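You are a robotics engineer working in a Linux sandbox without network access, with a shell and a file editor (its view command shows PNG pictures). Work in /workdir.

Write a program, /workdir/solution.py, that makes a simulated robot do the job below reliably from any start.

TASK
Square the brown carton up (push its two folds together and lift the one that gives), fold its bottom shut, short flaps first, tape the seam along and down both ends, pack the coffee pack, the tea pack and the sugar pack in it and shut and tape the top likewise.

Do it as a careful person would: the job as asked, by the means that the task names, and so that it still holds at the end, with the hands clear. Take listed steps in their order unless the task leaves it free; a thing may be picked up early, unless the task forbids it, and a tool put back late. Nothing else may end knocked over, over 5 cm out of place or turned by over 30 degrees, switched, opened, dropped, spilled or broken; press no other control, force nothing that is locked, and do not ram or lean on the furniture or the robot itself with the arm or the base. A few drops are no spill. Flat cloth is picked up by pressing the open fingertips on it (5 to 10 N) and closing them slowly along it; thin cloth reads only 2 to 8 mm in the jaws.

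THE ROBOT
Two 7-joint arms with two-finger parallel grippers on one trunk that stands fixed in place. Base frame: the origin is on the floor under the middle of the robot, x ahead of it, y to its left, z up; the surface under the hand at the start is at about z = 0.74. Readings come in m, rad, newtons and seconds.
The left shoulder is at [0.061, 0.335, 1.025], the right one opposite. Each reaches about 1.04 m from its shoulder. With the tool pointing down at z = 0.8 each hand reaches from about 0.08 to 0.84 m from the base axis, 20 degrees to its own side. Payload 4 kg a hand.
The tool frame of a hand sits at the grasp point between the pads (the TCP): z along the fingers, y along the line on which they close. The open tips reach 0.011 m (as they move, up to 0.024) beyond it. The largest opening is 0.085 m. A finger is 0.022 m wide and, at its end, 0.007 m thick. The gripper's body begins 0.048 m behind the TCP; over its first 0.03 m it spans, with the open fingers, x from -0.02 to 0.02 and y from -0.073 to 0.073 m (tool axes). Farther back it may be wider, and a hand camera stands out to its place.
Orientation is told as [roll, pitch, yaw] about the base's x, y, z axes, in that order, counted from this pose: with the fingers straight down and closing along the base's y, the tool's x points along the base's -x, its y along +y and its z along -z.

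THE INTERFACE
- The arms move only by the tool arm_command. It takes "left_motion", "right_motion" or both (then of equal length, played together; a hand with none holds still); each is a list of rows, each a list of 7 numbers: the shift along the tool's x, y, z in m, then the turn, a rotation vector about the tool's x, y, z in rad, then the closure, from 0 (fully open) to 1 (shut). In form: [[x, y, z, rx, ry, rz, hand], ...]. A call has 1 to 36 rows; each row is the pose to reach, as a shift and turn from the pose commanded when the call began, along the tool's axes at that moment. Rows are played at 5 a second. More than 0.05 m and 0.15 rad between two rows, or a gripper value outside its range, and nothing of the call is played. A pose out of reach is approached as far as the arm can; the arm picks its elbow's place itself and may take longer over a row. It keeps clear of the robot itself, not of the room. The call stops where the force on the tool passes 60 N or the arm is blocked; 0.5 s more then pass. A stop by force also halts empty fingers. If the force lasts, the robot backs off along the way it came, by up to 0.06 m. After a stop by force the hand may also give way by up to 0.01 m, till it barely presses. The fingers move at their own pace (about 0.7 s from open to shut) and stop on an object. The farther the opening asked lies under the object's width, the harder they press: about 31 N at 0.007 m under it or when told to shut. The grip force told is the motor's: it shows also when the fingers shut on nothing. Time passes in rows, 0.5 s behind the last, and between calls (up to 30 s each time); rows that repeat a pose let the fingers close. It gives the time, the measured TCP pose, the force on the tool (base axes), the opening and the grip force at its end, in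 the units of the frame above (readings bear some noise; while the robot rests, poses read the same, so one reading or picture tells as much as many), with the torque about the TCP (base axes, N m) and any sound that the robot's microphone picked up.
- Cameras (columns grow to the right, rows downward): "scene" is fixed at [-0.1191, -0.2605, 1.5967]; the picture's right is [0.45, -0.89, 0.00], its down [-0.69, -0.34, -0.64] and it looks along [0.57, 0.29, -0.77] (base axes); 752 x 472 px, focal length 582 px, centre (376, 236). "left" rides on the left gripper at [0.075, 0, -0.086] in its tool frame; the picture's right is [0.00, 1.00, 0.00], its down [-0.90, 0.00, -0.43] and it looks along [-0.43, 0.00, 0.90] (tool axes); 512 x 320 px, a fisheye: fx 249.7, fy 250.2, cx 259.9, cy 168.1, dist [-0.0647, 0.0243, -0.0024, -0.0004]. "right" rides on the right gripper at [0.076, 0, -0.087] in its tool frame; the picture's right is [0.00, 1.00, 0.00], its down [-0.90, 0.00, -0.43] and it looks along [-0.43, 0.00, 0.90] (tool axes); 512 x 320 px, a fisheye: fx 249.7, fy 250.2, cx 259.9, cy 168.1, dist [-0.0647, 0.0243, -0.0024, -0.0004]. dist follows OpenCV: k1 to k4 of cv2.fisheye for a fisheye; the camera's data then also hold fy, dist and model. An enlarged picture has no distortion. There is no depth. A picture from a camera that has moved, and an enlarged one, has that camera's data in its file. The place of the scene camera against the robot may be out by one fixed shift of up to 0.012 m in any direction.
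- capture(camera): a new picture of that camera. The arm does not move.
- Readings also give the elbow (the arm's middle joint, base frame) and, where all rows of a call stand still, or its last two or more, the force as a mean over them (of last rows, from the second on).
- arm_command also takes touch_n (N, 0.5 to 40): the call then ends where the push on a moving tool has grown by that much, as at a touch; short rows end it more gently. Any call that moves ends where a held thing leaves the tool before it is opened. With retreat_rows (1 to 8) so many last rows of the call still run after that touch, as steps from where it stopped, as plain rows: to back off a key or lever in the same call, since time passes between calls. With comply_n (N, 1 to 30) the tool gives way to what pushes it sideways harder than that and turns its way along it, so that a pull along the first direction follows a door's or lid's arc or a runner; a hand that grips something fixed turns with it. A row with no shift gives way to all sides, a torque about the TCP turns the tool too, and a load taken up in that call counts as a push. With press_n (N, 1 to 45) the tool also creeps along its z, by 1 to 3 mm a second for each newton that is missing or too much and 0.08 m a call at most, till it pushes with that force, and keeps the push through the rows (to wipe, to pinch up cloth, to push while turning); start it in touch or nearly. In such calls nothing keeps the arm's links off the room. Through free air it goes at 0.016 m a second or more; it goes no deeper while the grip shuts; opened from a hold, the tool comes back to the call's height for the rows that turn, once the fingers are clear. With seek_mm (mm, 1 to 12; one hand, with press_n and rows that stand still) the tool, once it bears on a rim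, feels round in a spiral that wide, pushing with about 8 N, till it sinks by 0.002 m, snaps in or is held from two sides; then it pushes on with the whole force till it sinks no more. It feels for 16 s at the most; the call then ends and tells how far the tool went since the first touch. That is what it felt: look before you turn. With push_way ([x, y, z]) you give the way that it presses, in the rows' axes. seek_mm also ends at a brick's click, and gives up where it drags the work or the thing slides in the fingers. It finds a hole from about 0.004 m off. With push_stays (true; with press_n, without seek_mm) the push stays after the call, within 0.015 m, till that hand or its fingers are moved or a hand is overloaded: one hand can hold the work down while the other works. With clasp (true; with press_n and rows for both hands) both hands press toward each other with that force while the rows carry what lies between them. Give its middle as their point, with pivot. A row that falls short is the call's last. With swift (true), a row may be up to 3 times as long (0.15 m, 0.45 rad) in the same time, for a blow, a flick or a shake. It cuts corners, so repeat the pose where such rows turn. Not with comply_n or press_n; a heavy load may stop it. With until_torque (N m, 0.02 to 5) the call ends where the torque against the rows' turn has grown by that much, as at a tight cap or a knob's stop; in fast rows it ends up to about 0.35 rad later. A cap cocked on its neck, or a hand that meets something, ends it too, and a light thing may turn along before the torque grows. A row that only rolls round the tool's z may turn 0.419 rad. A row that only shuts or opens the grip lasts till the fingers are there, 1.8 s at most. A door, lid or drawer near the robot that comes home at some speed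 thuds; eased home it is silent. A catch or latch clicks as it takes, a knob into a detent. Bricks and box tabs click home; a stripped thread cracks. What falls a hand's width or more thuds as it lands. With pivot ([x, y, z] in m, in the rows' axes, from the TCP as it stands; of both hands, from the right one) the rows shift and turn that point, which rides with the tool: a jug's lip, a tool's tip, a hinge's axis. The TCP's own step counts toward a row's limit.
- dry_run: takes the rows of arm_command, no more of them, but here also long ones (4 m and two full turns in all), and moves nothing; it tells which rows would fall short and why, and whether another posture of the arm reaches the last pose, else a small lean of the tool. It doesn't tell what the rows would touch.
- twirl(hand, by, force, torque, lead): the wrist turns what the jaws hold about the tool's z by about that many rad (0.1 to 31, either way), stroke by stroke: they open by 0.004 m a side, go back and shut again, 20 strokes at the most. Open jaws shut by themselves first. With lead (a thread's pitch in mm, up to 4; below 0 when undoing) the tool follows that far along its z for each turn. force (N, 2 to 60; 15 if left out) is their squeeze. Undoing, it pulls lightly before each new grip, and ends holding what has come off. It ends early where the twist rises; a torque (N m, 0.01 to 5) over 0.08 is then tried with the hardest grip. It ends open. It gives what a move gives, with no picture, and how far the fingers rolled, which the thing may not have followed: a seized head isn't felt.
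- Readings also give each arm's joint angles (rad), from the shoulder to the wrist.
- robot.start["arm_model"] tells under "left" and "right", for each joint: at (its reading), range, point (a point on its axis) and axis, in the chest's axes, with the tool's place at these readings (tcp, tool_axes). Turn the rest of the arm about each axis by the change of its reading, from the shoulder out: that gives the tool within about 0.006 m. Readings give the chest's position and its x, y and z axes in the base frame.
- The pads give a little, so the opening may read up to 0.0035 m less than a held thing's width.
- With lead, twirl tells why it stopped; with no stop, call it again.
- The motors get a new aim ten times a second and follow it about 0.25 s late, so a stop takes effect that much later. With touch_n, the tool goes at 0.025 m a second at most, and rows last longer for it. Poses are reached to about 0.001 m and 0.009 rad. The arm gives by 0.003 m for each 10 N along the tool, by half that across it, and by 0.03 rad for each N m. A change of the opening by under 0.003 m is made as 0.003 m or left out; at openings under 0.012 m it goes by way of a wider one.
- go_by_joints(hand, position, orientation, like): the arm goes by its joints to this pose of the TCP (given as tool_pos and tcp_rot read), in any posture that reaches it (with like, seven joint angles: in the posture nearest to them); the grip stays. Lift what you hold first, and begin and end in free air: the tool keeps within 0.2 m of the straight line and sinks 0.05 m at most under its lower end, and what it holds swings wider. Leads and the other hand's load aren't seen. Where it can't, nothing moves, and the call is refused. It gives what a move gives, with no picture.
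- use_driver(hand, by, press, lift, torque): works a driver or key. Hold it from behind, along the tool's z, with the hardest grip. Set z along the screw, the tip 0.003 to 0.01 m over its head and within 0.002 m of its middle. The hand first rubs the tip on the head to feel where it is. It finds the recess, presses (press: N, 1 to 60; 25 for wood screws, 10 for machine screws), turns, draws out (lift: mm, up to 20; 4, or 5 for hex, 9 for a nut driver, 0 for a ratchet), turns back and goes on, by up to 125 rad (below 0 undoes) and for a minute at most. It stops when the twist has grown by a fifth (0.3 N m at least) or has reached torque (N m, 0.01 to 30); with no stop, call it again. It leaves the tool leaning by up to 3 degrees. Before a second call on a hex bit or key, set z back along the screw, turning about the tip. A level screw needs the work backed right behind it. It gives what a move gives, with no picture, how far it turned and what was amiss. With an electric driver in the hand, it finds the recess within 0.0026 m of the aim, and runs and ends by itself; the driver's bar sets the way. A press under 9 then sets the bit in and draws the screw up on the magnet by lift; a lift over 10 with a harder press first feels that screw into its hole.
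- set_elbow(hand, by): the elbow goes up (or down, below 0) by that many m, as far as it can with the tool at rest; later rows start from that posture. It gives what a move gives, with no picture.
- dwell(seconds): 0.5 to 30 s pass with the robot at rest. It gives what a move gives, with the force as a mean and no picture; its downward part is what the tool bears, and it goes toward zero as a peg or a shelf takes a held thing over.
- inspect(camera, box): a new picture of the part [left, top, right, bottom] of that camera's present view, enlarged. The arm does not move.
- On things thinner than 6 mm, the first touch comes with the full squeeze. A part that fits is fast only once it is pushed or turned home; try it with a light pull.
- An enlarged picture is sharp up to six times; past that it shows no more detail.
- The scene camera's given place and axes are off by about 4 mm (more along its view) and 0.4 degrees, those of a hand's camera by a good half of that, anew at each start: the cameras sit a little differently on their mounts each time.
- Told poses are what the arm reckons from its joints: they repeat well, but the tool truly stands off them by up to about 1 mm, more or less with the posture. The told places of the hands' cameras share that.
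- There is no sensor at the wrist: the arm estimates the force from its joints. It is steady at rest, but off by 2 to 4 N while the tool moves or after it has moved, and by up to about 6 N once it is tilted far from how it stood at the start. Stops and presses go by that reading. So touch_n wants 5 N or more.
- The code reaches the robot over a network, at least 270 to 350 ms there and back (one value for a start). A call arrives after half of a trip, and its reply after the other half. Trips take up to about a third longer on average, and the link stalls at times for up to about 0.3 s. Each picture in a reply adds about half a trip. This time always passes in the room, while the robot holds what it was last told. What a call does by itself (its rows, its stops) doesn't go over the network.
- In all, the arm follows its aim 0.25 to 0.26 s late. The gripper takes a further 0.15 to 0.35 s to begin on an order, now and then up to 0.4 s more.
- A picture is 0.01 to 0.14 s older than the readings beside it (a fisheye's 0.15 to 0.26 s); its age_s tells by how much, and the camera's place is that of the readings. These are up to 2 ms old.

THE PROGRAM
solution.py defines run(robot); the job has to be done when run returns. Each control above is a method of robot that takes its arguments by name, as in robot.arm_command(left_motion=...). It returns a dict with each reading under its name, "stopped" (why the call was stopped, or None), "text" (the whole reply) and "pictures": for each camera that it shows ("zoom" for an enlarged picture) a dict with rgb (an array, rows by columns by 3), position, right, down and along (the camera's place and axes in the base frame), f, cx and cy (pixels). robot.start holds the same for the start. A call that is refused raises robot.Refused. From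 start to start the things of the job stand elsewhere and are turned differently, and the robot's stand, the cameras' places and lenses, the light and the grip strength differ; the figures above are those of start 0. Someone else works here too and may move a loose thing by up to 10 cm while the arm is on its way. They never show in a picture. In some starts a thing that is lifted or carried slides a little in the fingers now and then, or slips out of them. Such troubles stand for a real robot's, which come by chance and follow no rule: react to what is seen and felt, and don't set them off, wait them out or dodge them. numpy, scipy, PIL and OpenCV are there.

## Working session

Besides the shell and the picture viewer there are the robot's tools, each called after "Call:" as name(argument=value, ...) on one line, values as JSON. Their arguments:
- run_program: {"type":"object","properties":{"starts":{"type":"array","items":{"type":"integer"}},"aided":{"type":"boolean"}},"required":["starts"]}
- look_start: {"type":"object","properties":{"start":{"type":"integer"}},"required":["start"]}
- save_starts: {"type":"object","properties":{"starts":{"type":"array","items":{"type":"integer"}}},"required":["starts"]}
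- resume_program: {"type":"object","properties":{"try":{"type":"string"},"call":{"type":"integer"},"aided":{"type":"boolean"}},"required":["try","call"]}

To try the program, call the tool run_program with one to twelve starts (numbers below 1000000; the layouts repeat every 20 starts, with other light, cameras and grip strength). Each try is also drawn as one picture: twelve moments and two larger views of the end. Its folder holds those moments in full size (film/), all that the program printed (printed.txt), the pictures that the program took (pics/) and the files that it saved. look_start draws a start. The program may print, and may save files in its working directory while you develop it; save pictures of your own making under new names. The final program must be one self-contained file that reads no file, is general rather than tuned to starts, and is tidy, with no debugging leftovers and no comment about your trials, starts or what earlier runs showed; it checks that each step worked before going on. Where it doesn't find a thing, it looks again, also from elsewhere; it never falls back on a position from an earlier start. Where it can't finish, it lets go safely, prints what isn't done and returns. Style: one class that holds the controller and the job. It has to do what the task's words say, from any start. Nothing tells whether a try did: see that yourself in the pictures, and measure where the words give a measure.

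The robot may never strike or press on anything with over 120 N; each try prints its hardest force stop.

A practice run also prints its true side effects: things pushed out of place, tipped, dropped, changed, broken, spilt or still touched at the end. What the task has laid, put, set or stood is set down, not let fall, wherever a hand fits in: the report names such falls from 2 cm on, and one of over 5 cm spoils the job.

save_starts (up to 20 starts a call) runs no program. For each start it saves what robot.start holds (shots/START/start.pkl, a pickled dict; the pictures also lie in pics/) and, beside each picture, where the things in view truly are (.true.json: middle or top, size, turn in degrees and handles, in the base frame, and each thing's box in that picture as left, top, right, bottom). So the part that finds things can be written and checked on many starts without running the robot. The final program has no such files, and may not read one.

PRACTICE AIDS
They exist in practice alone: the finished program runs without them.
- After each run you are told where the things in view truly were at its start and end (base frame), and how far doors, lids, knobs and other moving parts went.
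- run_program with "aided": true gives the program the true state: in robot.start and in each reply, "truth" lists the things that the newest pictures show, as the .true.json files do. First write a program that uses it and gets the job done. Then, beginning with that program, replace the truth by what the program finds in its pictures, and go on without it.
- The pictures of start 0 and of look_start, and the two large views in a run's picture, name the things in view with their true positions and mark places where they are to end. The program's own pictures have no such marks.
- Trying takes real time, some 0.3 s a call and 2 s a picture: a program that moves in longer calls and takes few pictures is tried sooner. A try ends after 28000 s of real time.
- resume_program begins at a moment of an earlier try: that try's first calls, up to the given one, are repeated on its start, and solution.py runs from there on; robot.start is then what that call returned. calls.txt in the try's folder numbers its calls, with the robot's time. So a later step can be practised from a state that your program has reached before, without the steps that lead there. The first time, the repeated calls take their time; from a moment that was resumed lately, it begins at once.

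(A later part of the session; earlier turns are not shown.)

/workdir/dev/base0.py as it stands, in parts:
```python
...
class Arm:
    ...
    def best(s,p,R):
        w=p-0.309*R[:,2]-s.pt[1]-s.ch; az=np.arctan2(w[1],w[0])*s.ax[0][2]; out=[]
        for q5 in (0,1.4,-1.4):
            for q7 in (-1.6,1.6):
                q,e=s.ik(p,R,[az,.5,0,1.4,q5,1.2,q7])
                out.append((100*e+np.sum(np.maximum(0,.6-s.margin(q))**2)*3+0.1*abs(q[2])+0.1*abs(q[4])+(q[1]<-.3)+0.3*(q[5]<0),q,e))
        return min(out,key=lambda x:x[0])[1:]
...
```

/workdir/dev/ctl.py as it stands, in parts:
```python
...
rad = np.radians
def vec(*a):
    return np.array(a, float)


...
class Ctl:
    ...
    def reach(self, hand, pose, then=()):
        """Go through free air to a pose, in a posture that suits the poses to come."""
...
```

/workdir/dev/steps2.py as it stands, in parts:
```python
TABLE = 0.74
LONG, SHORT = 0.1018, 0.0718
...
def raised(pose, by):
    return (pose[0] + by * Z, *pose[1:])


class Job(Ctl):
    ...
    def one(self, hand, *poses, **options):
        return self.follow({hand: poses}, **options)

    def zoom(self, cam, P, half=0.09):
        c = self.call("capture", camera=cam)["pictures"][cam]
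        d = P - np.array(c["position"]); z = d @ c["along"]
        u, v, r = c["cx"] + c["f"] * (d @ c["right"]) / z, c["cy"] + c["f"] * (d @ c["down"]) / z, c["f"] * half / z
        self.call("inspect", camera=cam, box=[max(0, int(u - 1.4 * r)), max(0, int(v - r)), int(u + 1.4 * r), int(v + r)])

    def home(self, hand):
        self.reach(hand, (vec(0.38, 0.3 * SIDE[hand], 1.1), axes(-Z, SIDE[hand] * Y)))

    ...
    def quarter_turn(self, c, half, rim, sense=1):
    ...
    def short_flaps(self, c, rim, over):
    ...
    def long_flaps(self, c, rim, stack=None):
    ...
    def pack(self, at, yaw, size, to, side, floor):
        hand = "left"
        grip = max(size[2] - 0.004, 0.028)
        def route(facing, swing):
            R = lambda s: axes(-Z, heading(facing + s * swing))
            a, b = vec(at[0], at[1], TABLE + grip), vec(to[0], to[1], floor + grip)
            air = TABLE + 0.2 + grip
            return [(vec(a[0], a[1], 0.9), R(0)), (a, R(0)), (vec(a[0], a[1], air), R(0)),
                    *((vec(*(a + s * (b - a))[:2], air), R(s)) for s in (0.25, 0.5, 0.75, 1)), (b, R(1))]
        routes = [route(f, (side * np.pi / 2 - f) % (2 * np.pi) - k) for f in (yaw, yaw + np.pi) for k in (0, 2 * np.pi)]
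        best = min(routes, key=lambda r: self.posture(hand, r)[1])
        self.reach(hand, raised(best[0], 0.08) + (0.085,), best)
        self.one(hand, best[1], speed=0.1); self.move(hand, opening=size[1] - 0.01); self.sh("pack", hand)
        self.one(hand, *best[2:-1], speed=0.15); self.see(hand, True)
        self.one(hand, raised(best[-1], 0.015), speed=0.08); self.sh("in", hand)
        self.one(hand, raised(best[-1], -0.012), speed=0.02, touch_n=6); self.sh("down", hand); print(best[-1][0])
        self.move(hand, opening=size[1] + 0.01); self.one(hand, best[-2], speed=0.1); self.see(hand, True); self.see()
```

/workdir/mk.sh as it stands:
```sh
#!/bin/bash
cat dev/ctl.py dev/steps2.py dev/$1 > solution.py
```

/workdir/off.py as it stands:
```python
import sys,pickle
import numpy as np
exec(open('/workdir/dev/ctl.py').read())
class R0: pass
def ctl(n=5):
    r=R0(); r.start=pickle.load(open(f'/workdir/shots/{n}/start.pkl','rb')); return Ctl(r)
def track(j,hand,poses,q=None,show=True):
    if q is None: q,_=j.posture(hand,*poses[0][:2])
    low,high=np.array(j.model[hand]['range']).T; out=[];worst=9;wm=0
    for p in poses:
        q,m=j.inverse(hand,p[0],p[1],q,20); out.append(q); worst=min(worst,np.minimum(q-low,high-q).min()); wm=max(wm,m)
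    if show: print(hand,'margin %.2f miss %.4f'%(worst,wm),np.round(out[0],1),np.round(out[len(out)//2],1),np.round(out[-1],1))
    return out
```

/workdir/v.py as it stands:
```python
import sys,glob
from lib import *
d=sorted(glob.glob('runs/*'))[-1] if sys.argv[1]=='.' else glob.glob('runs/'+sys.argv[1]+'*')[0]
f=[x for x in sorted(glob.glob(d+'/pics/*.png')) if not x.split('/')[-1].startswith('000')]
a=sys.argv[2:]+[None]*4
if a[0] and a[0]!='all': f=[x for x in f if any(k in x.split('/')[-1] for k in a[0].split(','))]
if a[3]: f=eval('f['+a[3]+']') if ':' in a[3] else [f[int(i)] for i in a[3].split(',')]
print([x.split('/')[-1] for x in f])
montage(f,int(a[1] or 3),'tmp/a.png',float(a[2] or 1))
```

Call:
resume_program(try="028_start5", call=106, aided=true)

```text
start 5: the program ran to its end; ended at 558 s after 108 calls; force stops 0; side effects: none; picture: runs/032_start5/film.png
truly, at the start (base frame, m): brown carton middle [0.446, -0.056, 0.742], turned -76.0 degrees; coffee pack middle [0.324, 0.219, 0.76], turned 125.0 degrees; brown carton inside top [0.403, -0.067, 0.813], turned -76.0 degrees; tea pack middle [0.453, 0.131, 0.759], turned -40.0 degrees; sugar pack middle [0.668, 0.156, 0.756], turned 117.0 degrees; brown carton back wall middle [0.48, -0.191, 0.751], turned to 178.0 degrees (shut 90.0, open 0.0); brown carton back top flap middle [0.564, -0.17, 0.751], turned to 0.0 degrees (shut 90.0, open 0.0); brown carton back bottom flap middle [0.396, -0.212, 0.751], turned to 0.0 degrees (shut 90.0, open 0.0); brown carton front top flap middle [0.53, -0.035, 0.742], turned to 0.0 degrees (shut 90.0, open 0.0); carton leaflet middle [0.766, -0.149, 0.873], turned -92.0 degrees; brown carton left wall middle [0.438, -0.026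, 0.748], turned to 2.0 degrees (shut 90.0, open 0.0); red tape gun middle [0.457, -0.407, 0.769], turned 0.0 degrees; brown carton left top flap middle [0.518, -0.006, 0.748], turned to 0.0 degrees (shut 90.0, open 0.0); brown carton front bottom flap middle [0.362, -0.077, 0.742], turned to 0.0 degrees (shut 90.0, open 0.0); brown carton left bottom flap middle [0.359, -0.047, 0.748], turned to 0.0 degrees (shut 90.0, open 0.0); serving board middle [0.48, 0.465, 0.748], turned -90.0 degrees
truly, at the end (base frame, m): brown carton middle [0.525, 0.018, 0.792], turned -90.0 degrees; coffee pack middle [0.324, 0.219, 0.76], turned 125.0 degrees; brown carton inside top [0.454, 0.018, 0.748], turned -90.0 degrees; tea pack middle [0.76, 0.201, 0.759], turned 0.0 degrees; sugar pack middle [0.668, 0.156, 0.756], turned 117.0 degrees; brown carton left top flap middle [0.454, 0.119, 0.875], turned to 0.0 degrees (shut 90.0, open 0.0); brown carton right top flap middle [0.453, -0.084, 0.875], turned to -0.0 degrees (shut 90.0, open 0.0); brown carton left wall middle [0.454, 0.119, 0.792], turned to 89.4 degrees (shut 90.0, open 0.0); brown carton right wall middle [0.453, -0.084, 0.792], turned to 89.4 degrees (shut 90.0, open 0.0); brown carton back top flap middle [0.383, 0.018, 0.879], turned to 1.4 degrees (shut 90.0, open 0.0); brown carton front top flap middle [0.526, 0.018, 0.879], turned to -1.1 degrees (shut 90.0, open 0.0); brown carton left bottom flap middle [0.454, 0.084, 0.746], turned to 89.9 degrees (shut 90.0, open 0.0); brown carton right bottom flap middle [0.453, -0.049, 0.746], turned to 89.9 degrees (shut 90.0, open 0.0); brown carton back wall middle [0.382, 0.018, 0.792], turned to 90.6 degrees (shut 90.0, open 0.0); red tape gun middle [0.459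, -0.409, 0.769], turned 0.0 degrees; brown carton front bottom flap middle [0.49, 0.018, 0.742], turned to 90.2 degrees (shut 90.0, open 0.0)
truly, parts that move: brown carton back wall turns from 90 (shut) to 0 (open) degrees: 178 at the start, 90.5 to 178 on the way, 90.6 at the end; brown carton back top flap turns from 90 (shut) to 0 (open) degrees: 0 at the start, 0 to 1.9 on the way, 1.4 at the end; brown carton back bottom flap turns from 90 (shut) to 0 (open) degrees: 0 at the start, 0 to 90.3 on the way, 90.1 at the end; brown carton front top flap turns from 90 (shut) to 0 (open) degrees: 0 at the start, -1.1 to 1 on the way, -1.1 at the end; brown carton left wall turns from 90 (shut) to 0 (open) degrees: 2 at the start, 2 to 89.5 on the way, 89.4 at the end; brown carton left top flap turns from 90 (shut) to 0 (open) degrees: 0 at the start, 0 to 0 on the way, 0 at the end; brown carton front bottom flap turns from 90 (shut) to 0 (open) degrees: 0 at the start, 0 to 90.3 on the way, 90.2 at the end; brown carton left bottom flap turns from 90 (shut) to 0 (open) degrees: 0 at the start, 0 to 90 on the way, 89.9 at the end
=90 rw=89 [[0.453, 0.089, 0.861], -180.0, 90]
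grip t429 |r [0.4252, -0.4263, 0.7702] F[1.9, -0.6, -0.6] w0.0221
   q [1.0, 0.3, 0.0, 2.0, 0.6, 0.7, -1.4] [-0.4, 0.9, -0.1, 1.8, -1.2, 1.7, -0.5]
ready [-0.2, 0.1, 0.4] [2.5, 0.5, -4.3] 0.16 0.0221
   q [1.0, 0.3, 0.0, 2.0, 0.6, 0.7, -1.4] [-0.0, 1.0, -0.2, 1.4, -1.5, 1.4, -0.7]
on [3.4, -1.2, 1.0] [8.6, 0.2, -4.4] -0.5 0.0221
   ! heard: rip, rip
wall [1.9, -1.2, 0.8] [7.6, 3.0, -4.6] -0.74 0.0224
   ! heard: rip
corner [0.0, -0.4, 0.1] [4.1, 1.0, -5.7] 0.29 0.0221
   ! heard: rip
(0.06, 0.008) [-0.3, 0.1, 0.6] [4.9, 0.9, 0.7] 0.28 0.0221
   ! heard: rip
(0.03, np.float64(0.0073)) [0.1, 0.0, 1.2] [5.4, 1.5, 3.6] 0.31 0.0221
   ! heard: rip
(-0.01, np.float64(0.0073)) [0.0, 0.2, 1.0] [4.9, 0.8, 3.0] 0.29 0.0221
   ! heard: rip, rip
(-0.05, np.float64(0.0071)) [0.1, 0.1, 1.1] [3.5, 0.4, 4.0] 0.2 0.0221
   ! heard: rip
(-0.09, np.float64(0.0072)) [0.0, -0.2, 1.0] [2.8, 1.4, 3.5] 0.31 0.0221
   ! heard: snap
cut [0.2, 0.3, 0.3] [1.3, 0.3, -5.3] 0.02 0.0221
down t482 |r [0.4257, -0.4261, 0.7706] F[1.7, -0.5, -2.3] w0.0221
   bbf=90 bw=91 fbf=90 lbf=90 lw=89 rbf=90 rw=89 [[0.453, 0.089, 0.861], -180.0, 90]
clasp t502 |l [0.4551, 0.1029, 0.8998] F[0.4, 11.4, -0.2] w0.0595 |r [0.4549, -0.0692, 0.9004] F[-0.4, -10.3, -0.1] w0.0609
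   bbf=90 bw=91 fbf=90 lbf=90 lw=89 rbf=90 rw=89 [[0.381, 0.016, 0.861], -90.0, 90]
reach left [-0.6  0.6 -0.3  1.9 -0.9  1.2 -0.8] 0.68 
reach right [-0.5  0.6 -0.4  1.9 -0.9  1.2 -0.8] 0.85 
   q [-0.5, 0.9, -0.3, 2.0, -1.0, 0.9, -0.4] [-0.4, 0.9, -0.4, 2.0, -1.1, 0.9, -0.4]
clasp t536 |l [0.4547, 0.144, 0.8522] F[-2.5, 17.4, 1.1] w0.0459 |r [0.456, -0.1103, 0.8517] F[0.2, -16.5, 2.9] w0.0456
   bbf=90 btf=2 bw=91 fbf=90 lbf=90 lw=89 rbf=90 rw=89 [[0.383, 0.018, 0.861], -90.0, 90]
up t539 |l [0.4555, 0.1415, 0.9086] F[-2.1, 18.2, -3.1] w0.0462 |r [0.457, -0.1076, 0.9083] F[3.1, -16.5, 0.3] w0.0462
turned t548 |l [0.4573, 0.1416, 0.9089] F[-1.2, 20.2, -2.0] w0.0462 |r [0.4568, -0.1072, 0.9091] F[2.2, -17.9, -0.8] w0.0462
   bbf=90 bw=91 fbf=90 lbf=90 lw=89 rbf=90 rw=89 [[0.53, 0.018, 0.887], -90.0, 90]
   q [-1.0, 1.6, -1.1, 1.9, -0.4, 0.7, 2.2] [-0.9, 1.5, -1.1, 1.9, -0.5, 0.7, 2.4]
down t553 |l [0.4564, 0.1445, 0.8266] F[-0.5, 17.3, -1.6] w0.0459 |r [0.4559, -0.1098, 0.8272] F[1.9, -16.0, 0.4] w0.0459
   stop stopped in row 3 (right hand): the held thing left the tool; the commanded pose is now the measured one
   bw=91 fbf=90 lbf=90 lw=89 rbf=90 rw=89 [[0.525, 0.018, 0.792], -90.0, 90]
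```

```bash
cd /workdir && cat $(ls -d runs/* | tail -1)/printed.txt | head -26; python3 v.py . zoom 3 0.6 -3:; tail -2 $(ls -d runs/* | tail -1)/calls.txt
```

```text
hold t297 |l [0.3967, 0.0156, 0.9343] F[1.0, 1.3, 8.6] w0.0615
   bbf=90 bw=91 fbf=90 lbf=90 rbf=90 [[0.454, -0.054, 0.861], 0.0, 90]
grip t301 |r [0.4244, -0.4251, 0.7696] F[0.7, -1.3, 0.5] w0.0221
   q [1.0, 0.3, 0.0, 2.0, 0.6, 0.7, -1.4] [-0.4, 0.9, -0.1, 1.8, -1.2, 1.7, -0.5]
ready [0.0, 0.5, 0.2] [4.8, 1.4, -4.3] 0.25 0.0221
   q [1.0, 0.3, 0.0, 2.0, 0.6, 0.7, -1.4] [-0.0, 1.0, -0.2, 1.4, -1.5, 1.4, -0.7]
on [3.4, -1.5, 1.2] [8.2, 1.5, -4.5] -0.92 0.0224
   ! heard: rip, rip
wall [2.5, -2.0, -0.3] [6.9, 0.8, -5.7] -0.69 0.0224
corner [0.0, 0.5, 0.3] [3.7, 2.3, -4.5] 0.23 0.0221
(0.06, 0.008) [-0.1, 0.2, 0.9] [5.4, 0.8, -0.4] 0.37 0.0221
   ! heard: rip, rip
(0.03, np.float64(0.007)) [0.0, -0.6, 2.0] [3.3, 1.5, 2.6] 0.29 0.0221
   stop stopped in row 3 (left hand): the held thing left the tool; the commanded pose is now the measured one
   ! heard: rip
(-0.01, np.float64(0.0068)) [-0.6, -0.6, 2.1] [3.9, 0.7, -1.4] 0.42 0.0221
   ! heard: rip, rip
(-0.05, np.float64(0.0055)) [-0.2, -0.7, 3.1] [2.3, 1.4, 2.3] 0.21 0.0221
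   ! heard: rip
(-0.09, np.float64(0.0052)) [0.3, -0.8, 3.4] [3.3, 0.9, 2.3] 0.27 0.0221
   ! heard: snap
cut [0.7, -0.8, 1.7] [0.8, 3.0, -4.8] 0.08 0.0221
down t355 |r [0.4253, -0.4256, 0.7717] F[1.9, -1.3, -2.8] w0.0221
   bbf=90 bw=91 fbf=90 lbf=90 lw=89 rbf=90 rw=89 [[0.453, -0.054, 0.861], 0.0, 90]
clasp t374 |l [0.4544, 0.1031, 0.8997] F[0.9, 10.7, 0.0] w0.0595 |r [0.4546, -0.069, 0.8999] F[1.6, -10.2, -0.2] w0.0609
   bbf=90 bw=91 fbf=90 lbf=90 lw=89 rbf=90 rw=89 [[0.525, 0.014, 0.861], 90.0, 90]
['196_zoom.png', '238_zoom.png', '257_zoom.png']
213 557.7 s capture
214 558.1 s inspect
```

View /workdir/tmp/a.png

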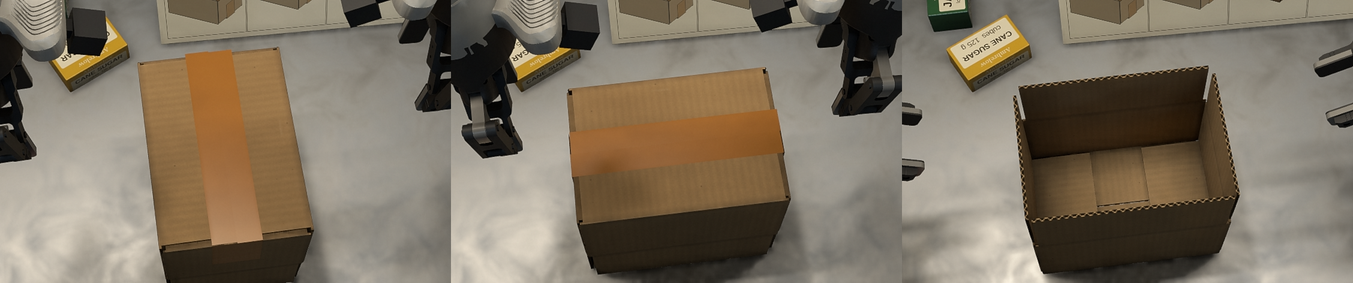

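```bash
cd /workdir
python3 - <<'E'
s=open('dev/steps2.py').read()
a=s.index('            return [(vec(a[0], a[1], 0.9)'); b=s.index('        routes =')
s=s[:a]+'''            stage = vec(min(a[0], 0.55), max(a[1], 0.26), air)
            return [(vec(a[0] - 0.02, a[1], 0.86), R(0)), (a, R(0)), (vec(a[0], a[1], 0.83), R(0)), (stage, R(0)),
                    *((vec(*(stage + s * (b - stage))[:2], air), R(s)) for s in (0.25, 0.5, 0.75, 1)), (b, R(1))]
'''+s[b:]
s=s.replace("self.reach(hand, raised(best[0], 0.08) + (0.085,), best)\n        self.one(hand, best[1], speed=0.1)","self.reach(hand, best[3] + (0.085,), best)\n        self.one(hand, best[0]); self.one(hand, best[1], speed=0.1)")
open('dev/steps2.py','w').write(s)
E
cat > dev/r.py <<'E'
def run(robot):
    j=Job(robot)
    c=vec(0.4535,0.018,0); rim=TABLE+0.1045
    j.home('right')
    j.pack((0.324,0.219),rad(125),(0.09,0.052,0.04),c+0.046*Y,-1,TABLE+0.0075)
    j.pack((0.76,0.201),0,(0.085,0.05,0.038),c-0.049*Y,1,TABLE+0.0075)
    j.pack((0.668,0.156),rad(117),(0.088,0.054,0.032),c,1,TABLE+0.0475)
    j.zoom('scene',c+rim*Z,0.14)
    j.short_flaps(c,rim,108)
    j.quarter_turn(c,LONG,rim)
    j.zoom('scene',c+rim*Z,0.14)
    j.long_flaps(c,rim,True)
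    j.zoom('scene',c+rim*Z,0.14)
E
./mk.sh r.py
```

```text
(no output)
```

Call:
resume_program(try="032_start5", call=214, aided=true)

```text
start 5: the program ran to its end; ended at 774 s after 84 calls; force stops 0; side effects: none; picture: runs/033_start5/film.png
truly, at the start (base frame, m): brown carton middle [0.446, -0.056, 0.742], turned -76.0 degrees; coffee pack middle [0.324, 0.219, 0.76], turned 125.0 degrees; brown carton inside top [0.403, -0.067, 0.813], turned -76.0 degrees; tea pack middle [0.453, 0.131, 0.759], turned -40.0 degrees; sugar pack middle [0.668, 0.156, 0.756], turned 117.0 degrees; brown carton back wall middle [0.48, -0.191, 0.751], turned to 178.0 degrees (shut 90.0, open 0.0); brown carton back top flap middle [0.564, -0.17, 0.751], turned to 0.0 degrees (shut 90.0, open 0.0); brown carton back bottom flap middle [0.396, -0.212, 0.751], turned to 0.0 degrees (shut 90.0, open 0.0); brown carton front top flap middle [0.53, -0.035, 0.742], turned to 0.0 degrees (shut 90.0, open 0.0); carton leaflet middle [0.766, -0.149, 0.873], turned -92.0 degrees; brown carton left wall middle [0.438, -0.026, 0.748], turned to 2.0 degrees (shut 90.0, open 0.0); red tape gun middle [0.457, -0.407, 0.769], turned 0.0 degrees; brown carton left top flap middle [0.518, -0.006, 0.748], turned to 0.0 degrees (shut 90.0, open 0.0); brown carton front bottom flap middle [0.362, -0.077, 0.742], turned to 0.0 degrees (shut 90.0, open 0.0); brown carton left bottom flap middle [0.359, -0.047, 0.748], turned to 0.0 degrees (shut 90.0, open 0.0); serving board middle [0.48, 0.465, 0.748], turned -90.0 degrees
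truly, at the end (base frame, m): brown carton middle [0.454, 0.093, 0.792], turned 0.0 degrees; coffee pack middle [0.409, 0.02, 0.767], turned -180.0 degrees; tea pack middle [0.502, 0.022, 0.766], turned -180.0 degrees; sugar pack middle [0.456, 0.021, 0.802], turned -180.0 degrees; brown carton front top flap middle [0.454, 0.065, 0.866], turned to 50.8 degrees (shut 90.0, open 0.0); brown carton back top flap middle [0.455, -0.023, 0.865], turned to 52.0 degrees (shut 90.0, open 0.0); brown carton left top flap middle [0.388, 0.021, 0.841], turned to 87.2 degrees (shut 90.0, open 0.0); brown carton right top flap middle [0.52, 0.02, 0.841], turned to 87.3 degrees (shut 90.0, open 0.0); brown carton left wall middle [0.352, 0.021, 0.792], turned to 89.4 degrees (shut 90.0, open 0.0); brown carton right wall middle [0.556, 0.02, 0.792], turned to 89.4 degrees (shut 90.0, open 0.0); brown carton back wall middle [0.455, -0.051, 0.792], turned to 90.6 degrees (shut 90.0, open 0.0); brown carton front bottom flap middle [0.454, 0.057, 0.742], turned to 90.0 degrees (shut 90.0, open 0.0); brown carton left bottom flap middle [0.388, 0.021, 0.745], turned to 89.7 degrees (shut 90.0, open 0.0); brown carton right bottom flap middle [0.52, 0.02, 0.745], turned to 89.7 degrees (shut 90.0, open 0.0); brown carton back bottom flap middle [0.455, -0.015, 0.742], turned to 90.0 degrees (shut 90.0, open 0.0); red tape gun middle [0.459, -0.409, 0.769], turned 0.0 degrees
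truly, parts that move: brown carton back wall turns from 90 (shut) to 0 (open) degrees: 178 at the start, 90.5 to 178 on the way, 90.6 at the end; brown carton back top flap turns from 90 (shut) to 0 (open) degrees: 0 at the start, 0 to 90.3 on the way, 52 at the end; brown carton back bottom flap turns from 90 (shut) to 0 (open) degrees: 0 at the start, 0 to 90.3 on the way, 90 at the end; brown carton front top flap turns from 90 (shut) to 0 (open) degrees: 0 at the start, -1.1 to 90.3 on the way, 50.8 at the end; brown carton left wall turns from 90 (shut) to 0 (open) degrees: 2 at the start, 2 to 89.5 on the way, 89.4 at the end; brown carton left top flap turns from 90 (shut) to 0 (open) degrees: 0 at the start, -0.4 to 105.1 on the way, 87.2 at the end; brown carton front bottom flap turns from 90 (shut) to 0 (open) degrees: 0 at the start, 0 to 90.3 on the way, 90 at the end; brown carton left bottom flap turns from 90 (shut) to 0 (open) degrees: 0 at the start, 0 to 90 on the way, 89.7 at the end
reach left [ 0.4  0.   0.1  2.1 -0.   1.   0.7] 0.59 
pack t583 |l [0.3239, 0.219, 0.7764] F[-0.4, 1.2, 0.5] w0.0513
in t590 |l [0.4532, 0.0641, 0.7991] F[0.6, 1.6, -1.5] w0.0513
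   stop touch
down t592 |l [0.4533, 0.0642, 0.7838] F[-0.4, 1.0, -0.3] w0.0513
[0.4535 0.064  0.7835]
   bbf=90 bw=91 fbf=90 lbf=90 lw=89 rbf=90 rw=89 [[0.525, 0.018, 0.792], -90.0, 90]
pack t610 |l [0.7603, 0.2009, 0.7742] F[0.4, 1.2, 0.2] w0.0493
in t620 |l [0.4535, -0.0307, 0.797] F[0.5, 1.0, -1.8] w0.0493
   stop touch
down t622 |l [0.4538, -0.0311, 0.7818] F[0.8, 1.0, 1.1] w0.0493
[ 0.4535 -0.031   0.7815]
   bbf=90 bw=91 fbf=90 lbf=90 lw=89 rbf=90 rw=89 [[0.525, 0.017, 0.792], -91.0, 90]
pack t639 |l [0.6684, 0.1559, 0.7681] F[0.9, 1.8, -0.4] w0.0541
in t648 |l [0.4533, 0.0182, 0.8301] F[1.3, 3.0, -2.0] w0.0541
   stop touch
down t650 |l [0.4534, 0.0183, 0.8148] F[0.3, 0.8, -1.5] w0.0541
[0.4535 0.018  0.8155]
   bbf=90 bw=91 fbf=90 lbf=90 lw=89 rbf=90 rw=89 [[0.525, 0.017, 0.792], -91.0, 90]
short t670 |l [0.4542, 0.0719, 0.8594] F[1.1, 2.1, 3.0] w0.0 |r [0.4544, -0.0353, 0.8594] F[1.2, -1.2, 6.5] w0.0
   bbf=90 bw=91 fbf=90 lbf=90 ltf=100 lw=89 rbf=90 rtf=100 rw=89 [[0.526, 0.017, 0.792], -91.0, 90]
clasp t707 |l [0.4539, 0.1332, 0.8326] F[0.2, 8.0, 0.4] w0.0609 |r [0.4531, -0.0973, 0.832] F[2.5, -8.7, 0.7] w0.0605
   bbf=90 bw=91 fbf=90 lbf=90 ltf=58 lw=89 rbf=90 rtf=59 rw=89 [[0.453, 0.091, 0.792], -1.0, 90]
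pin t747 |l [0.4535, 0.0448, 0.8572] F[1.4, 0.0, 4.2] w0.0857
   bbf=90 bw=91 fbf=90 lbf=90 ltf=85 lw=89 rbf=90 rtf=85 rw=89 [[0.453, 0.091, 0.792], -1.0, 90]
   stop touch
pin t750 |l [0.4535, 0.0446, 0.8369] F[-0.2, 1.8, 4.0] w0.0857
   bbf=90 bw=91 fbf=90 lbf=90 ltf=105 lw=89 rbf=90 rtf=106 rw=89 [[0.453, 0.091, 0.792], -1.0, 90]
right t755 |l [0.454, 0.0461, 0.8369] F[0.1, 3.5, 3.9] w0.0857 |r [0.4546, -0.0197, 0.8702] F[1.2, -3.9, 10.2] w0.0405
   bbf=90 btf=89 bw=91 fbf=90 lbf=90 ltf=105 lw=89 rbf=90 rtf=106 rw=89 [[0.454, 0.093, 0.792], 0.0, 90]
left t762 |l [0.4547, 0.0575, 0.8689] F[-1.1, 6.6, 10.3] w0.0405 |r [0.4546, -0.0194, 0.8696] F[1.9, -3.7, 9.4] w0.0405
   bbf=90 btf=90 bw=91 fbf=90 ftf=90 lbf=90 ltf=90 lw=89 rbf=90 rtf=90 rw=89 [[0.454, 0.093, 0.792], 0.0, 90]
   bbf=90 btf=52 bw=91 fbf=90 ftf=51 lbf=90 ltf=87 lw=89 rbf=90 rtf=87 rw=89 [[0.454, 0.093, 0.792], 0.0, 90]
```

```bash
cd /workdir && cat $(ls -d runs/* | tail -1)/printed.txt | head -22; python3 v.py . zoom 3 0.6 -3:; tail -2 $(ls -d runs/* | tail -1)/calls.txt
```

```text
reach left [ 0.4  0.   0.1  2.1 -0.   1.   0.7] 0.59 
pack t583 |l [0.3239, 0.219, 0.7764] F[-0.4, 1.2, 0.5] w0.0513
in t590 |l [0.4532, 0.0641, 0.7991] F[0.6, 1.6, -1.5] w0.0513
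   stop touch
down t592 |l [0.4533, 0.0642, 0.7838] F[-0.4, 1.0, -0.3] w0.0513
[0.4535 0.064  0.7835]
   bbf=90 bw=91 fbf=90 lbf=90 lw=89 rbf=90 rw=89 [[0.525, 0.018, 0.792], -90.0, 90]
pack t610 |l [0.7603, 0.2009, 0.7742] F[0.4, 1.2, 0.2] w0.0493
in t620 |l [0.4535, -0.0307, 0.797] F[0.5, 1.0, -1.8] w0.0493
   stop touch
down t622 |l [0.4538, -0.0311, 0.7818] F[0.8, 1.0, 1.1] w0.0493
[ 0.4535 -0.031   0.7815]
   bbf=90 bw=91 fbf=90 lbf=90 lw=89 rbf=90 rw=89 [[0.525, 0.017, 0.792], -91.0, 90]
pack t639 |l [0.6684, 0.1559, 0.7681] F[0.9, 1.8, -0.4] w0.0541
in t648 |l [0.4533, 0.0182, 0.8301] F[1.3, 3.0, -2.0] w0.0541
   stop touch
down t650 |l [0.4534, 0.0183, 0.8148] F[0.3, 0.8, -1.5] w0.0541
[0.4535 0.018  0.8155]
   bbf=90 bw=91 fbf=90 lbf=90 lw=89 rbf=90 rw=89 [[0.525, 0.017, 0.792], -91.0, 90]
short t670 |l [0.4542, 0.0719, 0.8594] F[1.1, 2.1, 3.0] w0.0 |r [0.4544, -0.0353, 0.8594] F[1.2, -1.2, 6.5] w0.0
   bbf=90 bw=91 fbf=90 lbf=90 ltf=100 lw=89 rbf=90 rtf=100 rw=89 [[0.526, 0.017, 0.792], -91.0, 90]
clasp t707 |l [0.4539, 0.1332, 0.8326] F[0.2, 8.0, 0.4] w0.0609 |r [0.4531, -0.0973, 0.832] F[2.5, -8.7, 0.7] w0.0605
['305_zoom.png', '328_zoom.png', '348_zoom.png']
297 773.0 s capture
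298 773.5 s inspect
```

View /workdir/tmp/a.png

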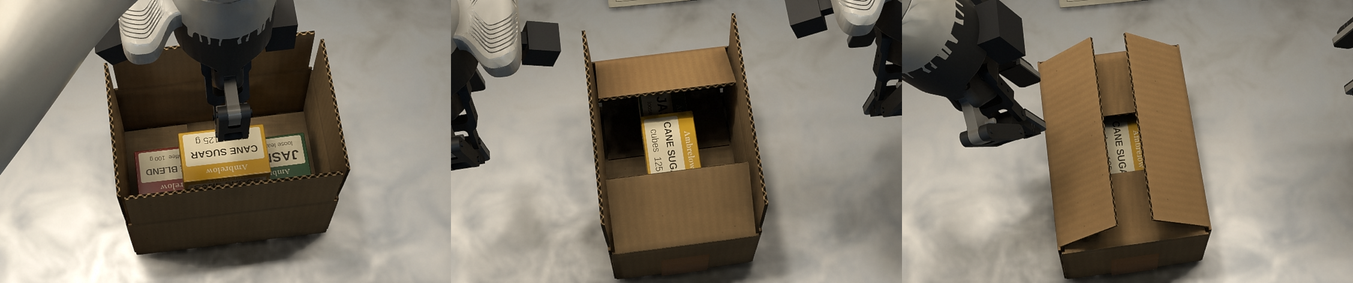

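```bash
cd /workdir && ls && wc -l dev/*.py lib.py v.py off.py mk.sh t
```

```text
dev
kin.py
lib.py
mk.sh
off.py
pics
runs
shots
solution.py
start0
t
tmp
v.py
  127 dev/base0.py
  218 dev/ctl.py
    9 dev/e1.py
   21 dev/e2.py
   17 dev/e3.py
   13 dev/r.py
   35 dev/sq_ok.py
   72 dev/steps.py
  164 dev/steps2.py
  100 dev/steps2_old.py
   28 lib.py
    9 v.py
   13 off.py
    2 mk.sh
    2 t
  830 total
```

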